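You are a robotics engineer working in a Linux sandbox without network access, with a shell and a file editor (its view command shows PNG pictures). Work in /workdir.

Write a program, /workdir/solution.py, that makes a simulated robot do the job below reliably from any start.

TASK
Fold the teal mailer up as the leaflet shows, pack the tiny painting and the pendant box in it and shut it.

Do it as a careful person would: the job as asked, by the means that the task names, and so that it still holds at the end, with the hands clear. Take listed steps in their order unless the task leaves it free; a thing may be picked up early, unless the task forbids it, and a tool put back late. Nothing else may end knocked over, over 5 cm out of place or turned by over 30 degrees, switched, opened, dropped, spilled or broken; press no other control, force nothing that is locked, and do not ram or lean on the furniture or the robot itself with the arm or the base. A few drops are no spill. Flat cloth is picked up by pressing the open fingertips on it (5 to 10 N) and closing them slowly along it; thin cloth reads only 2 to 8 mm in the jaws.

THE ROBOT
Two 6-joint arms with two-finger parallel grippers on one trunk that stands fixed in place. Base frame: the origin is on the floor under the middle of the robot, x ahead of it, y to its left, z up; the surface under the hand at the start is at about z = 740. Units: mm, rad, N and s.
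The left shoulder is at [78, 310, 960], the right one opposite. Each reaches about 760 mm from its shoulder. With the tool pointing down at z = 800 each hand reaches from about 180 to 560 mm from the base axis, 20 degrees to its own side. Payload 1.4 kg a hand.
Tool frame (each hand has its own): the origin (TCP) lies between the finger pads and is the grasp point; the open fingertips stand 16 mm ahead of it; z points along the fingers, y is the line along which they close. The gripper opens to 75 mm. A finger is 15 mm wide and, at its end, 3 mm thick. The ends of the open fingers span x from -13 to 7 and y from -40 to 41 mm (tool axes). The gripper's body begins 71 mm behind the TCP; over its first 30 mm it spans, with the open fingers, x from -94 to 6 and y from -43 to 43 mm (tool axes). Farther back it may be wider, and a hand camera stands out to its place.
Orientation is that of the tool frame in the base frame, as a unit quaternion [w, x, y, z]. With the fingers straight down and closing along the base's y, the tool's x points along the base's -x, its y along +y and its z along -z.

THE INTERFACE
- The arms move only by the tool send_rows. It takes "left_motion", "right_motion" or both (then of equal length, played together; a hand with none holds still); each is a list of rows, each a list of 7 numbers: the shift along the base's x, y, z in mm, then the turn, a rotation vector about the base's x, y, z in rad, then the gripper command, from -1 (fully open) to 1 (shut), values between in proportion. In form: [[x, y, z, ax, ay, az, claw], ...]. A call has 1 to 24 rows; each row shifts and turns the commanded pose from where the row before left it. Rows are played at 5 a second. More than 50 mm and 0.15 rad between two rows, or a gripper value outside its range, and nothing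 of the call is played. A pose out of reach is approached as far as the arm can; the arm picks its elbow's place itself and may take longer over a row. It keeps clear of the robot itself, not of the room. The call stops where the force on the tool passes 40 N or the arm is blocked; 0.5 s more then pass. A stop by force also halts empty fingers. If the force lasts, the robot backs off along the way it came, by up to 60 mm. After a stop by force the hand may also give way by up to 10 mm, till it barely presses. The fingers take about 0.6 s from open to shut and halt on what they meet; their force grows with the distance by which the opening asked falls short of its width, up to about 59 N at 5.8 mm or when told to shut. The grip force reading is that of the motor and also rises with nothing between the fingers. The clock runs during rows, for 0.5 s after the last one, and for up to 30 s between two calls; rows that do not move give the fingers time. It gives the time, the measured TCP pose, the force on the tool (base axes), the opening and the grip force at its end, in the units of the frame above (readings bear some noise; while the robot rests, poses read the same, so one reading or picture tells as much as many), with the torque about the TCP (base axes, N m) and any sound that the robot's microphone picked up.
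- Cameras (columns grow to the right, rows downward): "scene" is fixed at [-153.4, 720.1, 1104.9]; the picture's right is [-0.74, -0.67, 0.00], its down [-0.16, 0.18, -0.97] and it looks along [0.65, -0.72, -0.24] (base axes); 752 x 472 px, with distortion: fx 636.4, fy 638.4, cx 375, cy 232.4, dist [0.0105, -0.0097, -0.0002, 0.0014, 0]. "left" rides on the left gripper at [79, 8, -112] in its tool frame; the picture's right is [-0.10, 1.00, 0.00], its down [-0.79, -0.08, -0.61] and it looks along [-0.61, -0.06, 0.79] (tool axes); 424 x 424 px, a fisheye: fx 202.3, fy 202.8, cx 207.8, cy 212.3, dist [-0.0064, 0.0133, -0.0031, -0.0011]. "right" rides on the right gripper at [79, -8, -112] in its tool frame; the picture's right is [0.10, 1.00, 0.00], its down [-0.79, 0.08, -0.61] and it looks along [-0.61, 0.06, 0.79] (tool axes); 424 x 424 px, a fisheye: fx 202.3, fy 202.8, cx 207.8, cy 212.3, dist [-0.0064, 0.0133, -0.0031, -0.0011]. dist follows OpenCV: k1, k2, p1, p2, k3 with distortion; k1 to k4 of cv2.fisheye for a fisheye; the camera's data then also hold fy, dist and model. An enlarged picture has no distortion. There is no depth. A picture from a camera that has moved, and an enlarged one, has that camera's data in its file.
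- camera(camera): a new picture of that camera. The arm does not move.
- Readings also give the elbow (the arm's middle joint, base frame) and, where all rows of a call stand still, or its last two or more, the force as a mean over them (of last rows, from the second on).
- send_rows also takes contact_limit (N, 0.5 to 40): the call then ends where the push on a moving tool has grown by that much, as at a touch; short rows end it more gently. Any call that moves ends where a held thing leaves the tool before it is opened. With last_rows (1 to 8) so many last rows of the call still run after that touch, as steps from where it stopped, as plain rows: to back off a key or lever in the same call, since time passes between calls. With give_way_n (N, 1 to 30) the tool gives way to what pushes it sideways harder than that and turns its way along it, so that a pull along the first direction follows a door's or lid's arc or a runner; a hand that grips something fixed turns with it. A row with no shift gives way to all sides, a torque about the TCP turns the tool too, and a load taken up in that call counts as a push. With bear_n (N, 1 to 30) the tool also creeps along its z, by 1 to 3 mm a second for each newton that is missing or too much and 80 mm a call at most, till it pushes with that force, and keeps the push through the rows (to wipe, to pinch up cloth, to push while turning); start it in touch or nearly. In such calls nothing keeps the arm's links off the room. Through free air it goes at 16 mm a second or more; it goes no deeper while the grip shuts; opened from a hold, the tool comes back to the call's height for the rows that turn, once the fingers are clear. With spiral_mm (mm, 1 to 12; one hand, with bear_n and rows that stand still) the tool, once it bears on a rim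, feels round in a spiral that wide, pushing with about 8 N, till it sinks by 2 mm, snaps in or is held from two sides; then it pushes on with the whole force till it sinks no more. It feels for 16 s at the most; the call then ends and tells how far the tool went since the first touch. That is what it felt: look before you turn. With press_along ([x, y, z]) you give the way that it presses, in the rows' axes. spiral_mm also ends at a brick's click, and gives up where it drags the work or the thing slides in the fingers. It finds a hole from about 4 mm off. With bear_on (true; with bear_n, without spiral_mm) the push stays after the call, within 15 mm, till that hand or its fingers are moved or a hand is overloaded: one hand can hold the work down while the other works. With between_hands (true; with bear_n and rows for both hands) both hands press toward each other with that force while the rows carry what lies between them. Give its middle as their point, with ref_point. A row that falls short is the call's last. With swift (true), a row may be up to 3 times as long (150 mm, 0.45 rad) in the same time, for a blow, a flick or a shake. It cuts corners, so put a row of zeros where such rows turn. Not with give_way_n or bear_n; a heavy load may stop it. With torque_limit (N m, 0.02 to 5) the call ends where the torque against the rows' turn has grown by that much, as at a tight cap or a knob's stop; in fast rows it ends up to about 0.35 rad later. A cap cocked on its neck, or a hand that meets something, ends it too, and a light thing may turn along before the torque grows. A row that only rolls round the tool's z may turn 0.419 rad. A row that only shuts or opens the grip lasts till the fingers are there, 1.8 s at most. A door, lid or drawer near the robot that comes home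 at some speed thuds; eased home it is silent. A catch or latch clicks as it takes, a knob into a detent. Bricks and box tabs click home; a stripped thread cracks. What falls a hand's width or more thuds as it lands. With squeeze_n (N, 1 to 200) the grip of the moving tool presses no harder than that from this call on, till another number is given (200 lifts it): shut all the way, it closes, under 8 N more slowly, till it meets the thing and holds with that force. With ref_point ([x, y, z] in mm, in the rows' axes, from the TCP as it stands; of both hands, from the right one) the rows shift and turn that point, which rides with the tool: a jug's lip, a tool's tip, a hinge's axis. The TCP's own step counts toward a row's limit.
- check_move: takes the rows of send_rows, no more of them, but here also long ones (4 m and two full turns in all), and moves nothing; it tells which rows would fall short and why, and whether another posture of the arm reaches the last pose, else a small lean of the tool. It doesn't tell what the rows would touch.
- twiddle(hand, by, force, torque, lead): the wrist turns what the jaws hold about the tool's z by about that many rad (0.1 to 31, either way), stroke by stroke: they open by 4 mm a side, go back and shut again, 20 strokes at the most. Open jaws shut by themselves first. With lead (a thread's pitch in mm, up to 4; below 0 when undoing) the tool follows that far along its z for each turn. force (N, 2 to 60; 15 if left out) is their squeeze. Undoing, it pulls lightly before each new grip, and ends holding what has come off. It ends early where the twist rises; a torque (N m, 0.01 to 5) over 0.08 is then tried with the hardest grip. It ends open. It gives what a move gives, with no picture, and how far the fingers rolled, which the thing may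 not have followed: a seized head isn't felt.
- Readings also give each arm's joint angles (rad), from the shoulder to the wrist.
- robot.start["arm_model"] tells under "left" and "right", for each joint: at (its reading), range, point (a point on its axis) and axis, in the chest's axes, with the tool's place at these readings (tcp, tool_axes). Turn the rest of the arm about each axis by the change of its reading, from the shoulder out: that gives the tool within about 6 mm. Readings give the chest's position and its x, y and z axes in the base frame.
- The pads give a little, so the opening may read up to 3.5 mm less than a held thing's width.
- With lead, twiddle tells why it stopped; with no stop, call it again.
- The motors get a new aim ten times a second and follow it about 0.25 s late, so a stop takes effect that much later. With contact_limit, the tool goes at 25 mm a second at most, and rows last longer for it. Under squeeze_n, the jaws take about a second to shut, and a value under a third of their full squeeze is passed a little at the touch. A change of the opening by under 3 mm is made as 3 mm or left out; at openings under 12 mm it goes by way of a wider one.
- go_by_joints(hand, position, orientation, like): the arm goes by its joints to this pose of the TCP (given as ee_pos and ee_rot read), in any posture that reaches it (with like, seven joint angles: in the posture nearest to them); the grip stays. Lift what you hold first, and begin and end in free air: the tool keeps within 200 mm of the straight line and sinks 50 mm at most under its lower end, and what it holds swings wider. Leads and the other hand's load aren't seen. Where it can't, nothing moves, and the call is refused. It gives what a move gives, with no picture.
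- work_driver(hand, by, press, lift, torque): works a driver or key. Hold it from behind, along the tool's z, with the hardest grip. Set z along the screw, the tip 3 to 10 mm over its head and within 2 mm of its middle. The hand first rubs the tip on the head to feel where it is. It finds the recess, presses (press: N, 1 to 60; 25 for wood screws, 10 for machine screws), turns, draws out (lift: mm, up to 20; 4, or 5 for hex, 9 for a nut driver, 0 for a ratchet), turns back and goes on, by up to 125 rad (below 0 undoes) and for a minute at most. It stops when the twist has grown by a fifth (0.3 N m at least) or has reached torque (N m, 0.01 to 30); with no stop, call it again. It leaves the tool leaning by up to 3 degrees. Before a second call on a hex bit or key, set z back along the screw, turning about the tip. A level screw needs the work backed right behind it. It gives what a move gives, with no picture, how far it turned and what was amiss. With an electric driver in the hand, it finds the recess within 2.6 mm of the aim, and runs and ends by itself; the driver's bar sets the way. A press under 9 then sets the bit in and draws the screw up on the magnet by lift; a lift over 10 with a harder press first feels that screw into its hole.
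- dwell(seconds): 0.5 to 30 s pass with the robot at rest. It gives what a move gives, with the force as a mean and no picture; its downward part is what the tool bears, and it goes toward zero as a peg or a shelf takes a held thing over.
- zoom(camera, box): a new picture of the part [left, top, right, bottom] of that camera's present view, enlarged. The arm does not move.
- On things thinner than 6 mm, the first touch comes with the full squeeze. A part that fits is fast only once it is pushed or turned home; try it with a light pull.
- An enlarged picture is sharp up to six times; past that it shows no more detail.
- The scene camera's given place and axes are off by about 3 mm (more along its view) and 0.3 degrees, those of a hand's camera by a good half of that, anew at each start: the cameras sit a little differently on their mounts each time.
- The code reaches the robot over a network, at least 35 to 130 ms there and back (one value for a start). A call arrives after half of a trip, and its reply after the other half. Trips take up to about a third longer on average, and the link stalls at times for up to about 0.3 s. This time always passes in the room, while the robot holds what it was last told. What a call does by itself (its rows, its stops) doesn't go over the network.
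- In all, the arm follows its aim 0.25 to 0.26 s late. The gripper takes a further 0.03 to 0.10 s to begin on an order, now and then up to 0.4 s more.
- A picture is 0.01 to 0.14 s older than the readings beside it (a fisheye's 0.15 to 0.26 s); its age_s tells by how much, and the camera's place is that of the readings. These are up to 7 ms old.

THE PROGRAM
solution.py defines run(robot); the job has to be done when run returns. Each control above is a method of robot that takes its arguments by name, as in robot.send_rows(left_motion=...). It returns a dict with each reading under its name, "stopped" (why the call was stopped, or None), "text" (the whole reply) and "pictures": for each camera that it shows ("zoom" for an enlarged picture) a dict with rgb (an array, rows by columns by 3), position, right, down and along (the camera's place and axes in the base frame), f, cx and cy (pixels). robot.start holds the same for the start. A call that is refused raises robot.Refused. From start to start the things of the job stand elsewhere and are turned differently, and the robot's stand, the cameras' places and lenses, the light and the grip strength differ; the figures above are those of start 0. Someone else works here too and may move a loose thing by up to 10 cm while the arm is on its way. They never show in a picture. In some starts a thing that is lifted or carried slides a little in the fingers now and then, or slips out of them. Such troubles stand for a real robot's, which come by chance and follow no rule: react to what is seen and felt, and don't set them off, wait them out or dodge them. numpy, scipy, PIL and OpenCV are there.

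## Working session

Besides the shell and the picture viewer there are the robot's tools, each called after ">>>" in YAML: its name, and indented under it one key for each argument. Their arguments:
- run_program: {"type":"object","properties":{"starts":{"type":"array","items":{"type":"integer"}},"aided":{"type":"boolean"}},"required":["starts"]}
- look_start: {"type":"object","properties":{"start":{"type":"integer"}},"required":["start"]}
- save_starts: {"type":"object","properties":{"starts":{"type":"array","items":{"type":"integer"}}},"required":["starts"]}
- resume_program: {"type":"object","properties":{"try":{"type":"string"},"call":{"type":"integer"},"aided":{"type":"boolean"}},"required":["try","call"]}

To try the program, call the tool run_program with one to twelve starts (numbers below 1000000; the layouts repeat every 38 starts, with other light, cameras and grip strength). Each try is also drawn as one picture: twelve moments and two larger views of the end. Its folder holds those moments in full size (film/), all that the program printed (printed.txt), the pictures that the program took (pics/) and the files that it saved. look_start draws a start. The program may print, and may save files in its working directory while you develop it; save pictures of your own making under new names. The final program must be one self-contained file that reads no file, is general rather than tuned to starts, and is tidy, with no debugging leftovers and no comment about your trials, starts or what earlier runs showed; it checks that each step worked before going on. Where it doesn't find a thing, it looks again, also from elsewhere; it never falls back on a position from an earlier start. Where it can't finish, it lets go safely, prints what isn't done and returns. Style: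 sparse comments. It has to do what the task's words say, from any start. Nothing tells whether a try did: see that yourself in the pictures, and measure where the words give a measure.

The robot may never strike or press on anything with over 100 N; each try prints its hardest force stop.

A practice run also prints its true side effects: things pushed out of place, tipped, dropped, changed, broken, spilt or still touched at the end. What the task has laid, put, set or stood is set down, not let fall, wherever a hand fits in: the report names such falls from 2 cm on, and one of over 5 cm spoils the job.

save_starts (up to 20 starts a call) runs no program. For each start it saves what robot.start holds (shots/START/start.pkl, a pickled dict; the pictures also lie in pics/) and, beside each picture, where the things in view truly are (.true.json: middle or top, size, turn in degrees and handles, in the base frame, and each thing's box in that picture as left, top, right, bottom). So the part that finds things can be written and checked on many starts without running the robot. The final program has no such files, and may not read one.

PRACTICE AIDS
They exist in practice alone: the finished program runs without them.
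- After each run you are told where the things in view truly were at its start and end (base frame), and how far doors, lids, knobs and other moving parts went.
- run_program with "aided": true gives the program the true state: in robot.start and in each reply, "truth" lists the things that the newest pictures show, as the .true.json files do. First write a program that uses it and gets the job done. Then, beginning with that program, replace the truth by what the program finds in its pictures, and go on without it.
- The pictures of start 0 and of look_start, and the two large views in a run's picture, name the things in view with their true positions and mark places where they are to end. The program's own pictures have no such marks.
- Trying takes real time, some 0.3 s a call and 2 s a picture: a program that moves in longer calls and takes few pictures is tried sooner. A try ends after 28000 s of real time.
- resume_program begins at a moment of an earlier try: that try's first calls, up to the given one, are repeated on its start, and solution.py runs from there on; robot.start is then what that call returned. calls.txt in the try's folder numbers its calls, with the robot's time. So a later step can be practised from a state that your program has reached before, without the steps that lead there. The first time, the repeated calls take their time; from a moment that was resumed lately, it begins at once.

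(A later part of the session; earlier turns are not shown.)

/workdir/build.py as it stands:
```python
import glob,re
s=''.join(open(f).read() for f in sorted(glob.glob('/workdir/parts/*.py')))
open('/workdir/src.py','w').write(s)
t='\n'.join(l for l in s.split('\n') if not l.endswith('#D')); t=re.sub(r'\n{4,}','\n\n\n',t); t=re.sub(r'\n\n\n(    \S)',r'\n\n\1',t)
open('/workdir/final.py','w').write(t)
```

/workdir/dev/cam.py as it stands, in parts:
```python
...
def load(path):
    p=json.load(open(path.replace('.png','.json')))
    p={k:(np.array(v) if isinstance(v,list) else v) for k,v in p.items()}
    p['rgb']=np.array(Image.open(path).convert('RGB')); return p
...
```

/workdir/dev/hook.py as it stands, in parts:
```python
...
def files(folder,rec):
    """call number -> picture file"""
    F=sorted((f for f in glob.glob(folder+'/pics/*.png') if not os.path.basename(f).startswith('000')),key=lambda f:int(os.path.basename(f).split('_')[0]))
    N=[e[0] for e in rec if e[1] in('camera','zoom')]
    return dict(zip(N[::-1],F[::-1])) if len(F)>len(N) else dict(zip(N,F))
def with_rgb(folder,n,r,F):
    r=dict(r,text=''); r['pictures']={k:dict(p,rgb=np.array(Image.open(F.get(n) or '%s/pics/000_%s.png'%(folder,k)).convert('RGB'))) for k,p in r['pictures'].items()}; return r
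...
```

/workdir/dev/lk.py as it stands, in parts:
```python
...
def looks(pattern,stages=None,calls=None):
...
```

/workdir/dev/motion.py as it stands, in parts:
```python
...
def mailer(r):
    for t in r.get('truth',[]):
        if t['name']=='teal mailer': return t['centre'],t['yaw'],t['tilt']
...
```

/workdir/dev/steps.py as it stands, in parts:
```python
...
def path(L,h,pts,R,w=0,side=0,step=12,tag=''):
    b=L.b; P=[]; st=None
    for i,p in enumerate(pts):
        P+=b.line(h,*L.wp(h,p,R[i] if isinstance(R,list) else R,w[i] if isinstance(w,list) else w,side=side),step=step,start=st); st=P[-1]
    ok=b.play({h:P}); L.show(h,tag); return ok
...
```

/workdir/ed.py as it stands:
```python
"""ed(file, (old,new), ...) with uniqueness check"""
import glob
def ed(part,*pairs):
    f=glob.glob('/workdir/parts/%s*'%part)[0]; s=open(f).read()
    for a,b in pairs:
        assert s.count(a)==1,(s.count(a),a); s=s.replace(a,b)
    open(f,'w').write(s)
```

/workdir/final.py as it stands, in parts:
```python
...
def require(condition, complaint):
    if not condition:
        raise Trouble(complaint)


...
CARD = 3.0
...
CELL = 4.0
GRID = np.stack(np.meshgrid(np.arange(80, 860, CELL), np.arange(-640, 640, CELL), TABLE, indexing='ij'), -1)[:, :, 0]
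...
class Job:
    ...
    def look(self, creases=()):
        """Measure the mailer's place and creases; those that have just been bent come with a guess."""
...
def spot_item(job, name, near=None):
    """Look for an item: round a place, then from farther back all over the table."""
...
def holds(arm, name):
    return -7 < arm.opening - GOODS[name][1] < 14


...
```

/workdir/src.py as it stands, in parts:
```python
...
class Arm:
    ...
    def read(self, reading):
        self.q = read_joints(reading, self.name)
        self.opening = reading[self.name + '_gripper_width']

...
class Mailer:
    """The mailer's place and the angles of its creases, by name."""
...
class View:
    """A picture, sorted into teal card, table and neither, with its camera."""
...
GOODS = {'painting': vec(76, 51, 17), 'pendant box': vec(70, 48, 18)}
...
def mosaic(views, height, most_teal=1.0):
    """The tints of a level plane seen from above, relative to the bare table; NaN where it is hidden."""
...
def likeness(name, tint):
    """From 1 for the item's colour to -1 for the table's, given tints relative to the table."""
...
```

```bash
cd /workdir; sed -n 120,220p dev/hook.py; ls dev; cat dev/sol_dev.py; ls runs/091_start104 | head -40; sed -n 1,200p dev/drive.py | head -120
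```

```text
__pycache__
box.py
cam.py
dr3.py
draw.py
drive.py
exp.py
harness.py
hook.py
kin.py
lab.py
lk.py
model.py
motion.py
rb.py
resume.json
sol_dev.py
steps.py
track.py
wrapper.py
import sys; sys.path[:0]=['/workdir/dev','/workdir']
import src, drive
def run(robot): drive.drive(robot,src,troubles=3)
calls.txt
film
film.png
log.txt
looks.pkl
pics
printed.txt
rec.pkl
solution.py
src_used.py
state_124.key.npy
state_124.pkl
state_148.key.npy
state_148.pkl
state_166.key.npy
state_166.pkl
state_203.key.npy
state_203.pkl
state_246.key.npy
state_246.pkl
state_280.key.npy
state_280.pkl
state_335.key.npy
state_335.pkl
state_389.key.npy
state_389.pkl
state_455.key.npy
state_455.pkl
state_50.key.npy
state_50.pkl
state_506.key.npy
state_506.pkl
state_522.key.npy
state_522.pkl
state_553.key.npy
state_553.pkl
state_85.key.npy
state_85.pkl
"""dev driver: stage loop with logs, saved states and an optional truth feed"""
import sys, os, glob, pickle, traceback, shutil, importlib.util, numpy as np
import hook
from hook import log
NAMES={'front wall':'front','back wall':'back','lid':'lid','tuck flap':'tuck'}
for w,s in(('right',1),('left',-1)):
    NAMES.update({w+' '+a:(b,s) for a,b in(('front ear','front ear'),('back ear','back ear'),('outer wall','outer'),('wall top','top'),('inner wall','inner'),('lid wing','wing'))})
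GOODS={'painting':'tiny painting','pendant box':'pendant box'}
def short(k): return k if isinstance(k,str) else {'front ear':'fe','back ear':'be','outer':'o','top':'t','inner':'i','wing':'w'}[k[0]]+'+-'[k[1]<0]
def true_values(R,off,since=0):
    m=R.truth['teal mailer']; v={'x':m['centre'][0]+off[0],'y':m['centre'][1]+off[1],'yaw':m['yaw']}
    v.update({NAMES[k[12:]]:t['now'] for k,t in R.truth.items() if 'now' in t and t['n']>=since}); return v,m
def key(r): return np.r_[r['time']/100,r['left_joint angles'],r['right_joint angles']]
def drive(robot,S,truth=False,stop=None,first=None,troubles=4):
    R=hook.Rec(robot); D=dict(off=np.zeros(3),shown={},looks=[]); shutil.copy(S.__file__,'src_used.py')
    def hands(job):
        o=[]
        for h in(job.main,job.other):
            if h:
                p,g=h.pose(),h.goal(); o.append('%s%s e%s w%.0f'%(h.arm.name[0].upper(),np.rint(p.p).astype(int),np.rint(p.p-g.p).astype(int),p.width))
        return ' '.join(o)
    def changed(v):
        o=[]
        for k,a in v.items():
            if k not in('x','y','yaw') and abs(a-D['shown'].get(k,0))>1.5: o.append('%s=%.0f'%(short(k),a)); D['shown'][k]=a
        return ' '.join(o)
    def note(job,kind,*a):
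        if kind=='look':
            shots,guess,creases=a; v,m=true_values(R,D['off'],R.n-len(shots)); e=job.mailer
            bad=' '.join('%s%+.0f'%(short(k),e[k]-t) for k,t in v.items() if k not in("x","y","yaw") and abs(e[k]-t)>({"front":4,"back":2,"lid":3,"tuck":4}.get(k,22)))
            log(R.n,'  look',[round(v[k]) for k in('x','y','yaw')],'t%d'%m['tilt'],changed(v),'| err %.1f %.1f %.1f'%(e['x']-v['x'],e['y']-v['y'],S.wrap(e['yaw']-v['yaw'])),bad)
            D['looks'].append(dict(n=R.n,stage=D['stage'],cams=[job.eyes.camera(s) for s in shots],guess=guess.values,creases=dict(creases),truth=v,tilt=m['tilt'],est=e.values,arms=[(x.side,x.link_angles()+x.error[:6],x.pose()[:3]) for x in job.body.arms]))
            pickle.dump(D['looks'],open('looks.pkl','wb'))
            if truth: v['yaw']=e['yaw']+S.wrap(v['yaw']-e['yaw']); job.mailer=guess.but(v)
        elif kind=='item':
            name,it=a; t=R.truth[GOODS[name]]
            log(R.n,'  item',name,t['centre'],t['yaw'],'t%d'%t['tilt'],'| err',it and np.r_[(it.p-t['centre']-D['off'])[:2],S.wrap(it.yaw-t['yaw'],180)])
        else: log(R.n,'  ',kind,*a)
    def peek(job,tag):
        m=job.mailer; job.eyes.scene_shot(m.origin+m.axes@S.vec(0,40,40),480)
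        if 'teal mailer' not in R.truth: return log(R.n,'  peek',tag,hands(job))
        v,t=true_values(R,D['off'],R.n); log(R.n,'  peek',tag,'d[%.0f %.0f %.0f] t%d'%(v['x']-m['x'],v['y']-m['y'],S.wrap(v['yaw']-m['yaw']),t['tilt']),changed(v),'|',hands(job))
    S.Job.note=note if 'truth' in robot.start else (lambda *a:None); S.Job.peek=peek
    tasks=list(S.TASKS); skip=set(); D['fresh']=True
    if robot.start['time']>0.5:
        K=key(robot.start); f=min(glob.glob('/workdir/runs/*/state_*.key.npy'),key=lambda f:(round(np.abs(np.load(f)-K).sum(),3),-os.path.getmtime(f)))
        job,D,R.n,nxt,R.truth=pickle.load(open(f.replace('.key.npy','.pkl'),'rb')); job.body.robot=job.eyes.robot=R; D['looks']=[]; D['fresh']=True; nxt=first or nxt; log('resumed',f,np.abs(np.load(f)-K).sum())
        while nxt not in [g.__name__ for g in tasks[0].steps]: tasks.pop(0)
        names=[g.__name__ for g in tasks[0].steps]; skip=set(names[:names.index(nxt)])
    else: job=S.Job(R)
    class Stop(BaseException): pass
    def wrapped(f):
        name=f.__name__
        def step(job):
            if name in skip: return skip.discard(name)
            if not D.pop('fresh',False):
                job.body.wait(0.5); job.body.robot=job.eyes.robot=None; views,job.views=job.views,None
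                pickle.dump((job,dict(D,looks=[]),R.n,name,R.truth),open('state_%d.pkl'%R.n,'wb')); np.save('state_%d.key.npy'%R.n,key(R.last)); job.body.robot=job.eyes.robot=R; job.views=views
            D['stage']=name; log(R.n,'==',name,'t=%.0f'%R.reading['time'])
            try: f(job)
            except S.Trouble as e:
                log('TROUBLE',e,' '.join('%s:%d'%(x.name,x.lineno) for x in traceback.extract_tb(e.__traceback__)[1:5])); job.mailer and job.peek('trouble')
                D['troubles']=D.get('troubles',0)+1
                if D['troubles']>=troubles: raise Stop()
                raise
            if name=='survey' and 'teal mailer' in R.truth:
                m=R.truth['teal mailer']; D['off']=np.r_[job.mailer.origin[:2]-m['centre'][:2],0]; log('   offset',D['off'],'edge',job.table.edge)
                for n,it in job.items.items(): job.note('item',n,it)
            if name==stop: raise Stop()
        return step
    D['troubles']=0
    try:
        for t in tasks:
            if not S.carry_out(job,t._replace(steps=[wrapped(f) for f in t.steps])): log('GAVE UP',t.name); break
        else: log('END',R.n,'t=%.0f'%R.reading['time'])
    except Stop: log('STOPPED',R.n)
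    except Exception: log('CRASH',traceback.format_exc()[-900:])
```

```bash
cd /workdir; cat > pin.py <<'EOF'
"""pin.py RUNS: areas of each item's colour on the mailer's floor at the looks of the packing stage"""
import sys,glob,pickle; sys.path[:0]=['/workdir/dev','/workdir']
import numpy as np, hook, src as S
def area(views,m,name):
    tint=S.mosaic(views,S.CARD+S.GOODS[name][2],most_teal=0.1)
    within=(np.abs((S.GRID-m.origin)@m.axes)[...,:2]<(80,50)).all(-1)
    return int(np.sum(S.likeness(name,tint)[within]>0.5)*S.CELL**2)
for d in sorted(sum((glob.glob('runs/%s*'%p) for p in sys.argv[1].split(',')),[])):
    try: L=[l for l in pickle.load(open(d+'/looks.pkl','rb')) if l['stage']=='pack'][-3:]
    except Exception: continue
    if not L: continue
    rec=hook.read(d); F=hook.files(d,rec); R={e[0]:e[3] for e in rec}; out=[]
    for l in L:
        views=[]
        for n,cam in zip(range(l['n']-2,l['n']+1),l['cams']):
            p=next(iter(hook.with_rgb(d,n,R[n],F)['pictures'].values())); views.append(S.View(p,*cam))
        m=S.Mailer(l['est']); out.append(' '.join('%4d/%4d'%(area(views[:2],m,k),area(views,m,k)) for k in S.GOODS))
    print(d[5:],' | '.join(out),flush=True)
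EOF
python3 pin.py 091,088,083,082
```

```text
082_start67    0/   0    0/  16 | 2096/2320    0/  16 | 3104/3104 2768/2752
082_start68    0/   0    0/   0 | 2496/2912    0/   0 | 3488/3552 3184/3184
082_start69    0/   0    0/  16 | 2208/2208    0/  16 | 2848/2848 2880/2912
082_start70    0/   0    0/  32 | 2128/2320    0/ 160 | 3056/3216 2752/3360
082_start71    0/   0    0/   0 | 2352/2352    0/  32 | 3200/3200 2912/2960
082_start72    0/   0    0/7168 | 2352/2816    0/ 176 | 3216/2880 3216/6576
082_start73    0/   0    0/  32 | 2160/2160   16/  16 | 3184/3216 3120/3152
082_start75    0/   0    0/   0 | 2048/2384    0/  16 | 2864/2912 2848/2816
082_start95    0/   0    0/  16 | 2160/2784    0/   0 | 3072/3056 2992/2992
083_start105    0/   0    0/   0 | 2336/2512    0/  16 | 3088/3056 2992/3008
083_start112    0/   0    0/   0 | 2336/2592    0/   0 | 3264/3264 3088/3088
083_start138    0/   0    0/   0 | 2304/3248    0/   0 | 3264/3568 3056/3184
083_start140    0/   0    0/   0 | 2304/2832    0/   0 | 3200/3216 2672/2672
083_start76    0/   0    0/  16 | 1920/2208    0/  32 | 2880/2912 2880/2880
083_start77    0/   0    0/   0 | 2240/2272    0/   0 | 2992/3008 2704/2784
083_start78    0/   0    0/   0 | 2368/2368    0/   0 | 3104/3120 3120/3136
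083_start79    0/   0    0/   0 | 2320/2720    0/ 592 | 3328/3248 2896/3120
083_start80    0/   0    0/   0 | 2176/2448    0/   0 | 3232/3232 2704/2640
083_start81    0/   0    0/ 112 | 2112/1376    0/ 672 | 3040/3024 2896/2864
083_start82    0/   0    0/  64 | 2192/2192    0/  80 | 2992/3008 2752/3216
083_start83    0/   0    0/   0 | 2128/2128    0/   0 | 3120/3120 2992/3056
088_start101    0/   0    0/   0 | 2352/2352    0/   0 | 3424/3424 2720/2720
088_start103    0/   0    0/   0 | 2368/2368   16/  16 | 3120/3152 2672/3008
088_start106    0/   0    0/   0 | 2336/2336    0/   0 | 3328/3328 3008/3008
088_start107    0/   0    0/  48 | 2064/2768   96/  16 | 3056/3072 2752/2816
088_start84    0/   0    0/   0 | 2016/2800    0/ 112 | 3008/3248 2784/2960
088_start87    0/   0    0/   0 | 2016/2320    0/   0 | 2896/2928 3088/3088
088_start89    0/   0    0/  32 | 2112/2112    0/  16 | 2832/2848 2784/3152
088_start97    0/   0    0/   0 | 2272/2272   64/  64 | 3248/3248 2992/3008
088_start98    0/   0    0/   0 | 2336/2624    0/   0 | 3136/3248 2496/2496
088_start99    0/   0    0/  80 | 2352/2352    0/  48 | 3152/3168 2784/2864
091_start104    0/   0    0/   0 | 2256/2704    0/   0 | 3376/3312 3120/3136
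091_start108    0/   0    0/   0 | 2208/2208    0/   0 | 3264/3264 2944/2944
091_start109    0/   0    0/  64 | 2384/2528    0/  80 | 3184/3184 2928/3200
091_start110    0/   0    0/   0 | 2208/2960    0/  64 | 3360/3456 3056/3072
091_start111    0/   0    0/  32 | 2176/2160   16/  16 | 2768/2768 2944/3008
091_start113    0/   0    0/   0 | 2320/2320    0/  32 | 3104/3136 2960/3056
091_start114    0/   0    0/   0 | 2256/2544    0/   0 | 3152/3136 3168/3168
091_start115    0/   0    0/   0 | 2096/2096    0/   0 | 3264/3248 2704/2736
091_start116    0/   0    0/ 112 | 2368/2368   48/ 144 | 3104/3040 2880/3088
091_start117    0/   0    0/  32 | 2288/2288    0/  32 | 3280/3280 3072/3328
091_start118    0/   0    0/   0 | 2208/2208    0/   0 | 3184/3216 2848/3328
091_start93    0/   0    0/   0 | 2304/3280    0/   0 | 2976/3376 2944/2944
```

```bash
cd /workdir; python3 - <<'EOF'
from ed import ed
ed('85',("""def pack_item(job, arm, name):
""","""def lies_in_mailer(job, name):
    \"\"\"Whether the hand cameras saw the item's colour over the mailer's floor at the last look.\"\"\"
    tint = mosaic(job.views[:2], CARD + GOODS[name][2], most_teal=0.1)
    floor = (np.abs((GRID - job.mailer.origin) @ job.mailer.axes)[..., :2] < (80, 50)).all(-1)
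    return np.sum(likeness(name, tint)[floor] > 0.5) * CELL ** 2 > 600


def pack_item(job, arm, name):
"""),
("""    carried = holds(arm, name)
    if carried:
""","""    if holds(arm, name):
"""),
("""    if not carried:
        # It fell either into the mailer or beside it.
        with suppress(Trouble):
            spot_item(job, name)
            return
    job.packed.add(name)
""","""    job.look()
    require(lies_in_mailer(job, name), f'the {name} is not in the mailer')
    job.packed.add(name)
"""),
("""            pack_item(job, arm, name)
    job.look()
""","""            pack_item(job, arm, name)
"""))
EOF
python3 build.py; cp final.py solution.py; diff final_092.py solution.py; python3 -m pyflakes solution.py 2>&1 | head
python3 - <<'EOF'
done=[119,120,121,123,124,126,128,129,130,132,133,134]
used=set([0,3,5,9,28,138,140]+list(range(38,119))+done)
L={s%38 for s in done}
print(sorted(set(range(38))-L))
print([next(s for s in range(l,400,38) if s not in used and s>118) for l in sorted(set(range(38))-L)])
EOF
```

```text
1824a1825,1831
> def lies_in_mailer(job, name):
>     """Whether the hand cameras saw the item's colour over the mailer's floor at the last look."""
>     tint = mosaic(job.views[:2], CARD + GOODS[name][2], most_teal=0.1)
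>     floor = (np.abs((GRID - job.mailer.origin) @ job.mailer.axes)[..., :2] < (80, 50)).all(-1)
>     return np.sum(likeness(name, tint)[floor] > 0.5) * CELL ** 2 > 600
> 
> 
1843,1844c1850
<     carried = holds(arm, name)
<     if carried:
---
>     if holds(arm, name):
1850,1854c1856,1857
<     if not carried:
<         # It fell either into the mailer or beside it.
<         with suppress(Trouble):
<             spot_item(job, name)
<             return
---
>     job.look()
>     require(lies_in_mailer(job, name), f'the {name} is not in the mailer')
1865d1867
<     job.look()
python3.13: No module named pyflakes
[0, 1, 2, 3, 4, 8, 11, 13, 17, 21, 22, 23, 24, 25, 26, 27, 28, 29, 30, 31, 32, 33, 34, 35, 36, 37]
[152, 153, 154, 155, 156, 122, 125, 127, 131, 135, 136, 137, 176, 139, 178, 141, 142, 143, 144, 145, 146, 147, 148, 149, 150, 151]
```

>>> run_program:
  starts: [122,125,127,131,135,136,137,139,141,142,143,144]

```text
start 122: the program ran to its end; ended at 911 s after 577 calls; force stops 0; side effects: none; picture: runs/093_start122/film.png
truly, at the start (base frame, mm): teal mailer middle [407.0, -99.0, 741.0], turned 28.0 degrees; tiny painting middle [565.0, 105.0, 748.0], turned 172.0 degrees; teal mailer inside top [405.0, -95.0, 743.0], turned 28.0 degrees; pendant box middle [519.0, -380.0, 749.0], turned 65.0 degrees; teal mailer tuck flap middle [292.0, 116.0, 741.0], turned to -0.0 degrees (shut 90.0, open 0.0); teal mailer right lid wing middle [415.0, 94.0, 741.0], turned to 0.0 degrees (shut 90.0, open 0.0); teal mailer left front ear middle [350.0, -222.0, 741.0], turned to -0.0 degrees (shut 90.0, open 0.0); teal mailer left inner wall middle [245.0, -185.0, 741.0], turned to -0.0 degrees (shut 90.0, open 0.0); teal mailer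 left wall top middle [274.0, -170.0, 741.0], turned to -0.0 degrees (shut 90.0, open 0.0)
truly, at the end (base frame, mm): teal mailer middle [432.0, 0.0, 741.0], turned -97.0 degrees; teal mailer right wall top middle [422.0, -85.0, 801.0], turned to 89.1 degrees (shut 90.0, open 0.0); teal mailer left wall top middle [442.0, 84.0, 801.0], turned to 88.6 degrees (shut 90.0, open 0.0); teal mailer right outer wall middle [422.0, -88.0, 771.0], turned to 89.5 degrees (shut 90.0, open 0.0); teal mailer left outer wall middle [443.0, 87.0, 771.0], turned to 89.5 degrees (shut 90.0, open 0.0); teal mailer right inner wall middle [423.0, -81.0, 772.0], turned to 90.2 degrees (shut 90.0, open 0.0); teal mailer right lid wing middle [424.0, -77.0, 777.0], turned to 88.9 degrees (shut 90.0, open 0.0); teal mailer left inner wall middle [442.0, 80.0, 772.0], turned to 90.7 degrees (shut 90.0, open 0.0); teal mailer left lid wing middle [442.0, 76.0, 777.0], turned to 88.9 degrees (shut 90.0, open 0.0); teal mailer lid middle [433.0, -1.0, 798.0], turned to 91.5 degrees (shut 90.0, open 0.0); teal mailer front wall middle [378.0, 6.0, 771.0], turned to 89.3 degrees (shut 90.0, open 0.0); teal mailer tuck flap middle [381.0, 5.0, 770.0], turned to 88.1 degrees (shut 90.0, open 0.0); teal mailer back wall middle [486.0, -7.0, 771.0], turned to 91.0 degrees (shut 90.0, open 0.0)
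truly, parts that move: teal mailer tuck flap turns from 90 (shut) to 0 (open) degrees: -0 at the start, -1.7 to 116 on the way, 88.1 at the end; teal mailer right lid wing turns from 90 (shut) to 0 (open) degrees: 0 at the start, -0.1 to 105 on the way, 88.9 at the end; teal mailer left front ear turns from 90 (shut) to 0 (open) degrees: -0 at the start, -3.6 to 140.9 on the way, 89.5 at the end; teal mailer left inner wall turns from 90 (shut) to 0 (open) degrees: -0 at the start, -0 to 109.2 on the way, 90.7 at the end; teal mailer left wall top turns from 90 (shut) to 0 (open) degrees: -0 at the start, -0 to 99.2 on the way, 88.6 at the end; teal mailer front wall turns from 90 (shut) to 0 (open) degrees: 0 at the start, 0 to 136.4 on the way, 89.3 at the end; teal mailer left outer wall turns from 90 (shut) to 0 (open) degrees: -0 at the start, -0 to 90.4 on the way, 89.5 at the end; teal mailer left back ear turns from 90 (shut) to 0 (open) degrees: 0 at the start, -8.6 to 137.8 on the way, 89.5 at the end
The mailer is folded, packed and shut.

start 125: the program ran to its end; ended at 919 s after 592 calls; force stops 0; side effects: none; picture: runs/093_start125/film.png
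truly, at the start (base frame, mm): teal mailer middle [440.0, -125.0, 741.0], turned -41.0 degrees; tiny painting middle [500.0, 202.0, 748.0], turned -118.0 degrees; teal mailer inside top [443.0, -122.0, 743.0], turned -41.0 degrees; pendant box middle [374.0, -328.0, 749.0], turned -73.0 degrees; teal mailer front wall middle [386.0, -188.0, 741.0], turned to 0.0 degrees (shut 90.0, open 0.0); teal mailer left front ear middle [304.0, -116.0, 741.0], turned to -0.0 degrees (shut 90.0, open 0.0); teal mailer right front ear middle [469.0, -258.0, 741.0], turned to -0.0 degrees (shut 90.0, open 0.0); teal mailer left outer wall middle [351.0, -48.0, 741.0], turned to -0.0 degrees (shut 90.0, open 0.0); teal mailer left wall top middle [326.0, -26.0, 741.0], turned to 0.0 degrees (shut 90.0, open 0.0); teal mailer right outer wall middle [530.0, -202.0, 741.0], turned to -0.0 degrees (shut 90.0, open 0.0); teal mailer left inner wall middle [302.0, -5.0, 741.0], turned to 0.0 degrees (shut 90.0, open 0.0); teal mailer right wall top middle [555.0, -223.0, 741.0], turned to 0.0 degrees (shut 90.0, open 0.0); teal mailer back wall middle [495.0, -61.0, 741.0], turned to -0.0 degrees (shut 90.0, open 0.0); teal mailer left back ear middle [412.0, 8.0, 741.0], turned to 0.0 degrees (shut 90.0, open 0.0); teal mailer right inner wall middle [579.0, -244.0, 741.0], turned to 0.0 degrees (shut 90.0, open 0.0); teal mailer right back ear middle [576.0, -133.0, 741.0], turned to 0.0 degrees (shut 90.0, open 0.0)
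truly, at the end (base frame, mm): teal mailer middle [426.0, 7.0, 741.0], turned -95.0 degrees; teal mailer left wall top middle [434.0, 92.0, 800.0], turned to 90.9 degrees (shut 90.0, open 0.0); teal mailer right wall top middle [418.0, -78.0, 800.0], turned to 90.8 degrees (shut 90.0, open 0.0); teal mailer left outer wall middle [434.0, 95.0, 771.0], turned to 89.5 degrees (shut 90.0, open 0.0); teal mailer left lid wing middle [434.0, 84.0, 777.0], turned to 88.9 degrees (shut 90.0, open 0.0); teal mailer left inner wall middle [433.0, 88.0, 771.0], turned to 88.4 degrees (shut 90.0, open 0.0); teal mailer right outer wall middle [417.0, -81.0, 771.0], turned to 89.5 degrees (shut 90.0, open 0.0); teal mailer right inner wall middle [418.0, -74.0, 771.0], turned to 88.5 degrees (shut 90.0, open 0.0); teal mailer right lid wing middle [419.0, -70.0, 777.0], turned to 88.9 degrees (shut 90.0, open 0.0); teal mailer lid middle [426.0, 7.0, 798.0], turned to 91.5 degrees (shut 90.0, open 0.0); teal mailer front wall middle [372.0, 12.0, 771.0], turned to 89.3 degrees (shut 90.0, open 0.0); teal mailer tuck flap middle [375.0, 12.0, 770.0], turned to 88.1 degrees (shut 90.0, open 0.0); teal mailer back wall middle [479.0, 2.0, 771.0], turned to 91.0 degrees (shut 90.0, open 0.0)
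truly, parts that move: teal mailer front wall turns from 90 (shut) to 0 (open) degrees: 0 at the start, 0 to 136.6 on the way, 89.3 at the end; teal mailer left front ear turns from 90 (shut) to 0 (open) degrees: -0 at the start, -3.9 to 138.9 on the way, 89.5 at the end; teal mailer right front ear turns from 90 (shut) to 0 (open) degrees: -0 at the start, -3.9 to 140.4 on the way, 89.5 at the end; teal mailer left outer wall turns from 90 (shut) to 0 (open) degrees: -0 at the start, -0 to 90.4 on the way, 89.5 at the end; teal mailer left wall top turns from 90 (shut) to 0 (open) degrees: 0 at the start, 0 to 99.2 on the way, 90.9 at the end; teal mailer right outer wall turns from 90 (shut) to 0 (open) degrees: -0 at the start, -0 to 90.4 on the way, 89.5 at the end; teal mailer left inner wall turns from 90 (shut) to 0 (open) degrees: 0 at the start, 0 to 108.1 on the way, 88.4 at the end; teal mailer right wall top turns from 90 (shut) to 0 (open) degrees: 0 at the start, 0 to 98.6 on the way, 90.8 at the end
The mailer is folded, packed and shut.

start 127: the program ran to its end; ended at 975 s after 666 calls; force stops 0; side effects: none; picture: runs/093_start127/film.png
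truly, at the start (base frame, mm): teal mailer middle [362.0, -147.0, 741.0], turned 35.0 degrees; tiny painting middle [460.0, 272.0, 748.0], turned -127.0 degrees; teal mailer inside top [360.0, -144.0, 743.0], turned 35.0 degrees; pendant box middle [520.0, -365.0, 749.0], turned 177.0 degrees; teal mailer right lid wing middle [347.0, 46.0, 741.0], turned to 0.0 degrees (shut 90.0, open 0.0); teal mailer tuck flap middle [222.0, 52.0, 741.0], turned to -0.0 degrees (shut 90.0, open 0.0); teal mailer lid middle [267.0, -12.0, 741.0], turned to -0.0 degrees (shut 90.0, open 0.0); teal mailer right back ear middle [403.0, -17.0, 741.0], turned to 0.0 degrees (shut 90.0, open 0.0); teal mailer back wall middle [314.0, -78.0, 741.0], turned to -0.0 degrees (shut 90.0, open 0.0); teal mailer left lid wing middle [186.0, -68.0, 741.0], turned to 0.0 degrees (shut 90.0, open 0.0); teal mailer right outer wall middle [458.0, -79.0, 741.0], turned to -0.0 degrees (shut 90.0, open 0.0); teal mailer right wall top middle [485.0, -60.0, 741.0], turned to 0.0 degrees (shut 90.0, open 0.0); teal mailer right inner wall middle [512.0, -41.0, 741.0], turned to 0.0 degrees (shut 90.0, open 0.0); teal mailer left back ear middle [226.0, -142.0, 741.0], turned to 0.0 degrees (shut 90.0, open 0.0); teal mailer right front ear middle [498.0, -151.0, 741.0], turned to -0.0 degrees (shut 90.0, open 0.0); teal mailer left outer wall middle [265.0, -215.0, 741.0], turned to -0.0 degrees (shut 90.0, open 0.0)
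truly, at the end (base frame, mm): teal mailer middle [424.0, -2.0, 741.0], turned -92.0 degrees; teal mailer right wall top middle [421.0, -87.0, 800.0], turned to 93.8 degrees (shut 90.0, open 0.0); teal mailer left wall top middle [427.0, 83.0, 800.0], turned to 92.5 degrees (shut 90.0, open 0.0); teal mailer right outer wall middle [421.0, -91.0, 771.0], turned to 89.5 degrees (shut 90.0, open 0.0); teal mailer left outer wall middle [427.0, 86.0, 771.0], turned to 89.5 degrees (shut 90.0, open 0.0); teal mailer right lid wing middle [423.0, -80.0, 777.0], turned to 88.9 degrees (shut 90.0, open 0.0); teal mailer right inner wall middle [422.0, -84.0, 771.0], turned to 85.5 degrees (shut 90.0, open 0.0); teal mailer left lid wing middle [428.0, 75.0, 777.0], turned to 88.9 degrees (shut 90.0, open 0.0); teal mailer left inner wall middle [427.0, 79.0, 771.0], turned to 86.8 degrees (shut 90.0, open 0.0); teal mailer lid middle [425.0, -2.0, 798.0], turned to 91.5 degrees (shut 90.0, open 0.0); teal mailer front wall middle [370.0, 0.0, 771.0], turned to 89.3 degrees (shut 90.0, open 0.0); teal mailer tuck flap middle [373.0, -1.0, 770.0], turned to 88.1 degrees (shut 90.0, open 0.0); teal mailer back wall middle [478.0, -4.0, 771.0], turned to 91.1 degrees (shut 90.0, open 0.0)
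truly, parts that move: teal mailer right lid wing turns from 90 (shut) to 0 (open) degrees: 0 at the start, -0.2 to 104.6 on the way, 88.9 at the end; teal mailer tuck flap turns from 90 (shut) to 0 (open) degrees: -0 at the start, -2.1 to 119.7 on the way, 88.1 at the end; teal mailer lid turns from 90 (shut) to 0 (open) degrees: -0 at the start, -16.4 to 91.5 on the way, 91.5 at the end; teal mailer right back ear turns from 90 (shut) to 0 (open) degrees: 0 at the start, -7.4 to 136.9 on the way, 89.5 at the end; teal mailer back wall turns from 90 (shut) to 0 (open) degrees: -0 at the start, -0 to 138.4 on the way, 91.1 at the end; teal mailer left lid wing turns from 90 (shut) to 0 (open) degrees: 0 at the start, -0.1 to 101.3 on the way, 88.9 at the end; teal mailer right outer wall turns from 90 (shut) to 0 (open) degrees: -0 at the start, -0 to 90.4 on the way, 89.5 at the end; teal mailer right wall top turns from 90 (shut) to 0 (open) degrees: 0 at the start, 0 to 98.9 on the way, 93.8 at the end
The mailer is folded, packed and shut.

start 131: the program ran to its end; ended at 1010 s after 642 calls; force stops 0; side effects: none; picture: runs/093_start131/film.png
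truly, at the start (base frame, mm): teal mailer middle [474.0, 10.0, 741.0], turned 104.0 degrees; tiny painting middle [431.0, 354.0, 748.0], turned -124.0 degrees; teal mailer inside top [470.0, 9.0, 743.0], turned 104.0 degrees; pendant box middle [442.0, -279.0, 749.0], turned -39.0 degrees; teal mailer right lid wing middle [290.0, 67.0, 741.0], turned to 0.0 degrees (shut 90.0, open 0.0); teal mailer right back ear middle [369.0, 96.0, 741.0], turned to 0.0 degrees (shut 90.0, open 0.0); teal mailer tuck flap middle [238.0, -48.0, 741.0], turned to -0.0 degrees (shut 90.0, open 0.0); teal mailer lid middle [313.0, -29.0, 741.0], turned to -0.0 degrees (shut 90.0, open 0.0); teal mailer left lid wing middle [336.0, -125.0, 741.0], turned to 0.0 degrees (shut 90.0, open 0.0); teal mailer right inner wall middle [431.0, 188.0, 741.0], turned to 0.0 degrees (shut 90.0, open 0.0); teal mailer right wall top middle [439.0, 157.0, 741.0], turned to 0.0 degrees (shut 90.0, open 0.0); teal mailer right outer wall middle [446.0, 125.0, 741.0], turned to -0.0 degrees (shut 90.0, open 0.0); teal mailer back wall middle [393.0, -10.0, 741.0], turned to -0.0 degrees (shut 90.0, open 0.0); teal mailer left back ear middle [420.0, -115.0, 741.0], turned to 0.0 degrees (shut 90.0, open 0.0); teal mailer right front ear middle [528.0, 135.0, 741.0], turned to -0.0 degrees (shut 90.0, open 0.0); teal mailer left outer wall middle [502.0, -105.0, 741.0], turned to -0.0 degrees (shut 90.0, open 0.0)
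truly, at the end (base frame, mm): teal mailer middle [424.0, 6.0, 741.0], turned -90.0 degrees; teal mailer left wall top middle [424.0, 91.0, 801.0], turned to 89.1 degrees (shut 90.0, open 0.0); teal mailer right wall top middle [424.0, -80.0, 801.0], turned to 89.0 degrees (shut 90.0, open 0.0); teal mailer left outer wall middle [424.0, 94.0, 771.0], turned to 89.5 degrees (shut 90.0, open 0.0); teal mailer right outer wall middle [424.0, -83.0, 771.0], turned to 89.5 degrees (shut 90.0, open 0.0); teal mailer left lid wing middle [425.0, 83.0, 777.0], turned to 88.9 degrees (shut 90.0, open 0.0); teal mailer left inner wall middle [424.0, 87.0, 772.0], turned to 90.2 degrees (shut 90.0, open 0.0); teal mailer right inner wall middle [424.0, -76.0, 772.0], turned to 90.3 degrees (shut 90.0, open 0.0); teal mailer right lid wing middle [425.0, -72.0, 777.0], turned to 88.9 degrees (shut 90.0, open 0.0); teal mailer lid middle [424.0, 6.0, 798.0], turned to 91.5 degrees (shut 90.0, open 0.0); teal mailer front wall middle [370.0, 6.0, 771.0], turned to 89.4 degrees (shut 90.0, open 0.0); teal mailer tuck flap middle [373.0, 6.0, 770.0], turned to 88.1 degrees (shut 90.0, open 0.0); teal mailer back wall middle [477.0, 6.0, 771.0], turned to 91.1 degrees (shut 90.0, open 0.0); leaflet middle [752.0, 92.0, 873.0], turned -75.0 degrees
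truly, parts that move: teal mailer right lid wing turns from 90 (shut) to 0 (open) degrees: 0 at the start, 0 to 101.5 on the way, 88.9 at the end; teal mailer right back ear turns from 90 (shut) to 0 (open) degrees: 0 at the start, -5 to 130.9 on the way, 89.5 at the end; teal mailer tuck flap turns from 90 (shut) to 0 (open) degrees: -0 at the start, -2.1 to 124.7 on the way, 88.1 at the end; teal mailer lid turns from 90 (shut) to 0 (open) degrees: -0 at the start, -16.6 to 91.5 on the way, 91.5 at the end; teal mailer left lid wing turns from 90 (shut) to 0 (open) degrees: 0 at the start, -0.5 to 102.9 on the way, 88.9 at the end; teal mailer right inner wall turns from 90 (shut) to 0 (open) degrees: 0 at the start, 0 to 109.3 on the way, 90.3 at the end; teal mailer right wall top turns from 90 (shut) to 0 (open) degrees: 0 at the start, 0 to 98.6 on the way, 89 at the end; teal mailer right outer wall turns from 90 (shut) to 0 (open) degrees: -0 at the start, -0 to 90.4 on the way, 89.5 at the end
Trouble with packing: the pendant box is not in the mailer.
The mailer is folded, packed and shut.

start 135: the program ran to its end; ended at 929 s after 593 calls; force stops 0; side effects: none; picture: runs/093_start135/film.png
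truly, at the start (base frame, mm): teal mailer middle [432.0, 40.0, 741.0], turned 24.0 degrees; tiny painting middle [463.0, 359.0, 748.0], turned -15.0 degrees; teal mailer inside top [431.0, 44.0, 743.0], turned 24.0 degrees; pendant box middle [443.0, -210.0, 749.0], turned -52.0 degrees; teal mailer left front ear middle [365.0, -78.0, 741.0], turned to -0.0 degrees (shut 90.0, open 0.0); teal mailer left wall top middle [294.0, -20.0, 741.0], turned to -0.0 degrees (shut 90.0, open 0.0); teal mailer left outer wall middle [324.0, -7.0, 741.0], turned to -0.0 degrees (shut 90.0, open 0.0); teal mailer left inner wall middle [264.0, -33.0, 741.0], turned to -0.0 degrees (shut 90.0, open 0.0); teal mailer left lid wing middle [276.0, 153.0, 741.0], turned to 0.0 degrees (shut 90.0, open 0.0); teal mailer left back ear middle [300.0, 72.0, 741.0], turned to 0.0 degrees (shut 90.0, open 0.0); teal mailer front wall middle [465.0, -36.0, 741.0], turned to 0.0 degrees (shut 90.0, open 0.0); teal mailer lid middle [366.0, 192.0, 741.0], turned to -0.0 degrees (shut 90.0, open 0.0); teal mailer back wall middle [399.0, 117.0, 741.0], turned to -0.0 degrees (shut 90.0, open 0.0); teal mailer tuck flap middle [335.0, 264.0, 741.0], turned to -0.0 degrees (shut 90.0, open 0.0); teal mailer right lid wing middle [456.0, 232.0, 741.0], turned to 0.0 degrees (shut 90.0, open 0.0); teal mailer right back ear middle [499.0, 159.0, 741.0], turned to 0.0 degrees (shut 90.0, open 0.0)
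truly, at the end (base frame, mm): teal mailer middle [428.0, -2.0, 741.0], turned -93.0 degrees; teal mailer right wall top middle [423.0, -87.0, 801.0], turned to 88.6 degrees (shut 90.0, open 0.0); teal mailer left wall top middle [433.0, 83.0, 801.0], turned to 87.1 degrees (shut 90.0, open 0.0); teal mailer right outer wall middle [423.0, -91.0, 771.0], turned to 89.6 degrees (shut 90.0, open 0.0); teal mailer right inner wall middle [424.0, -84.0, 772.0], turned to 91.8 degrees (shut 90.0, open 0.0); teal mailer right lid wing middle [425.0, -80.0, 777.0], turned to 87.8 degrees (shut 90.0, open 0.0); teal mailer left outer wall middle [433.0, 86.0, 771.0], turned to 89.5 degrees (shut 90.0, open 0.0); teal mailer left inner wall middle [433.0, 79.0, 772.0], turned to 92.2 degrees (shut 90.0, open 0.0); teal mailer lid middle [429.0, -2.0, 798.0], turned to 91.5 degrees (shut 90.0, open 0.0); teal mailer front wall middle [374.0, 1.0, 771.0], turned to 89.3 degrees (shut 90.0, open 0.0); teal mailer tuck flap middle [377.0, 1.0, 770.0], turned to 88.1 degrees (shut 90.0, open 0.0); teal mailer back wall middle [481.0, -5.0, 771.0], turned to 91.1 degrees (shut 90.0, open 0.0)
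truly, parts that move: teal mailer left front ear turns from 90 (shut) to 0 (open) degrees: -0 at the start, -3.5 to 139.8 on the way, 89.5 at the end; teal mailer left wall top turns from 90 (shut) to 0 (open) degrees: -0 at the start, -0 to 99.4 on the way, 87.1 at the end; teal mailer left outer wall turns from 90 (shut) to 0 (open) degrees: -0 at the start, -0.1 to 90.4 on the way, 89.5 at the end; teal mailer left inner wall turns from 90 (shut) to 0 (open) degrees: -0 at the start, -0 to 108 on the way, 92.2 at the end; teal mailer left lid wing turns from 90 (shut) to 0 (open) degrees: 0 at the start, 0 to 101.5 on the way, 88.9 at the end; teal mailer left back ear turns from 90 (shut) to 0 (open) degrees: 0 at the start, -7.9 to 136.3 on the way, 89.5 at the end; teal mailer front wall turns from 90 (shut) to 0 (open) degrees: 0 at the start, 0 to 136.3 on the way, 89.3 at the end; teal mailer lid turns from 90 (shut) to 0 (open) degrees: -0 at the start, -18.9 to 91.5 on the way, 91.5 at the end
The mailer is folded, packed and shut.

start 136: the program ran to its end; ended at 915 s after 575 calls; force stops 0; side effects: none; picture: runs/093_start136/film.png
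truly, at the start (base frame, mm): teal mailer middle [448.0, -176.0, 741.0], turned -104.0 degrees; tiny painting middle [596.0, 80.0, 748.0], turned 45.0 degrees; teal mailer inside top [452.0, -177.0, 743.0], turned -104.0 degrees; pendant box middle [490.0, -508.0, 749.0], turned 41.0 degrees; teal mailer right inner wall middle [405.0, -354.0, 741.0], turned to 0.0 degrees (shut 90.0, open 0.0); teal mailer right wall top middle [412.0, -323.0, 741.0], turned to 0.0 degrees (shut 90.0, open 0.0); teal mailer right front ear middle [342.0, -262.0, 741.0], turned to -0.0 degrees (shut 90.0, open 0.0); teal mailer right outer wall middle [420.0, -291.0, 741.0], turned to -0.0 degrees (shut 90.0, open 0.0)
truly, at the end (base frame, mm): teal mailer middle [440.0, 9.0, 741.0], turned -88.0 degrees; teal mailer left wall top middle [438.0, 94.0, 801.0], turned to 87.9 degrees (shut 90.0, open 0.0); teal mailer right wall top middle [442.0, -76.0, 801.0], turned to 87.2 degrees (shut 90.0, open 0.0); teal mailer left outer wall middle [437.0, 97.0, 771.0], turned to 89.5 degrees (shut 90.0, open 0.0); teal mailer left inner wall middle [438.0, 90.0, 772.0], turned to 91.4 degrees (shut 90.0, open 0.0); teal mailer left lid wing middle [439.0, 86.0, 777.0], turned to 88.9 degrees (shut 90.0, open 0.0); teal mailer right outer wall middle [442.0, -80.0, 771.0], turned to 89.5 degrees (shut 90.0, open 0.0); teal mailer right inner wall middle [442.0, -73.0, 772.0], turned to 92.1 degrees (shut 90.0, open 0.0); teal mailer right lid wing middle [443.0, -69.0, 777.0], turned to 88.9 degrees (shut 90.0, open 0.0); teal mailer lid middle [440.0, 9.0, 798.0], turned to 91.5 degrees (shut 90.0, open 0.0); teal mailer front wall middle [386.0, 7.0, 771.0], turned to 89.3 degrees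 (shut 90.0, open 0.0); teal mailer back wall middle [493.0, 10.0, 771.0], turned to 91.0 degrees (shut 90.0, open 0.0)
truly, parts that move: teal mailer right inner wall turns from 90 (shut) to 0 (open) degrees: 0 at the start, 0 to 108.4 on the way, 92.1 at the end; teal mailer right wall top turns from 90 (shut) to 0 (open) degrees: 0 at the start, 0 to 99.1 on the way, 87.2 at the end; teal mailer right front ear turns from 90 (shut) to 0 (open) degrees: -0 at the start, -4.2 to 144.2 on the way, 89.5 at the end; teal mailer right outer wall turns from 90 (shut) to 0 (open) degrees: -0 at the start, -0 to 90.4 on the way, 89.5 at the end; teal mailer right back ear turns from 90 (shut) to 0 (open) degrees: 0 at the start, -6.7 to 139.7 on the way, 89.5 at the end; teal mailer front wall turns from 90 (shut) to 0 (open) degrees: 0 at the start, 0 to 136.8 on the way, 89.3 at the end; teal mailer back wall turns from 90 (shut) to 0 (open) degrees: -0 at the start, -0 to 138.1 on the way, 91 at the end; teal mailer right lid wing turns from 90 (shut) to 0 (open) degrees: 0 at the start, 0 to 100.1 on the way, 88.9 at the end
The mailer is folded, packed and shut.

start 137: the program ran to its end; ended at 914 s after 581 calls; force stops 0; side effects: none; picture: runs/093_start137/film.png
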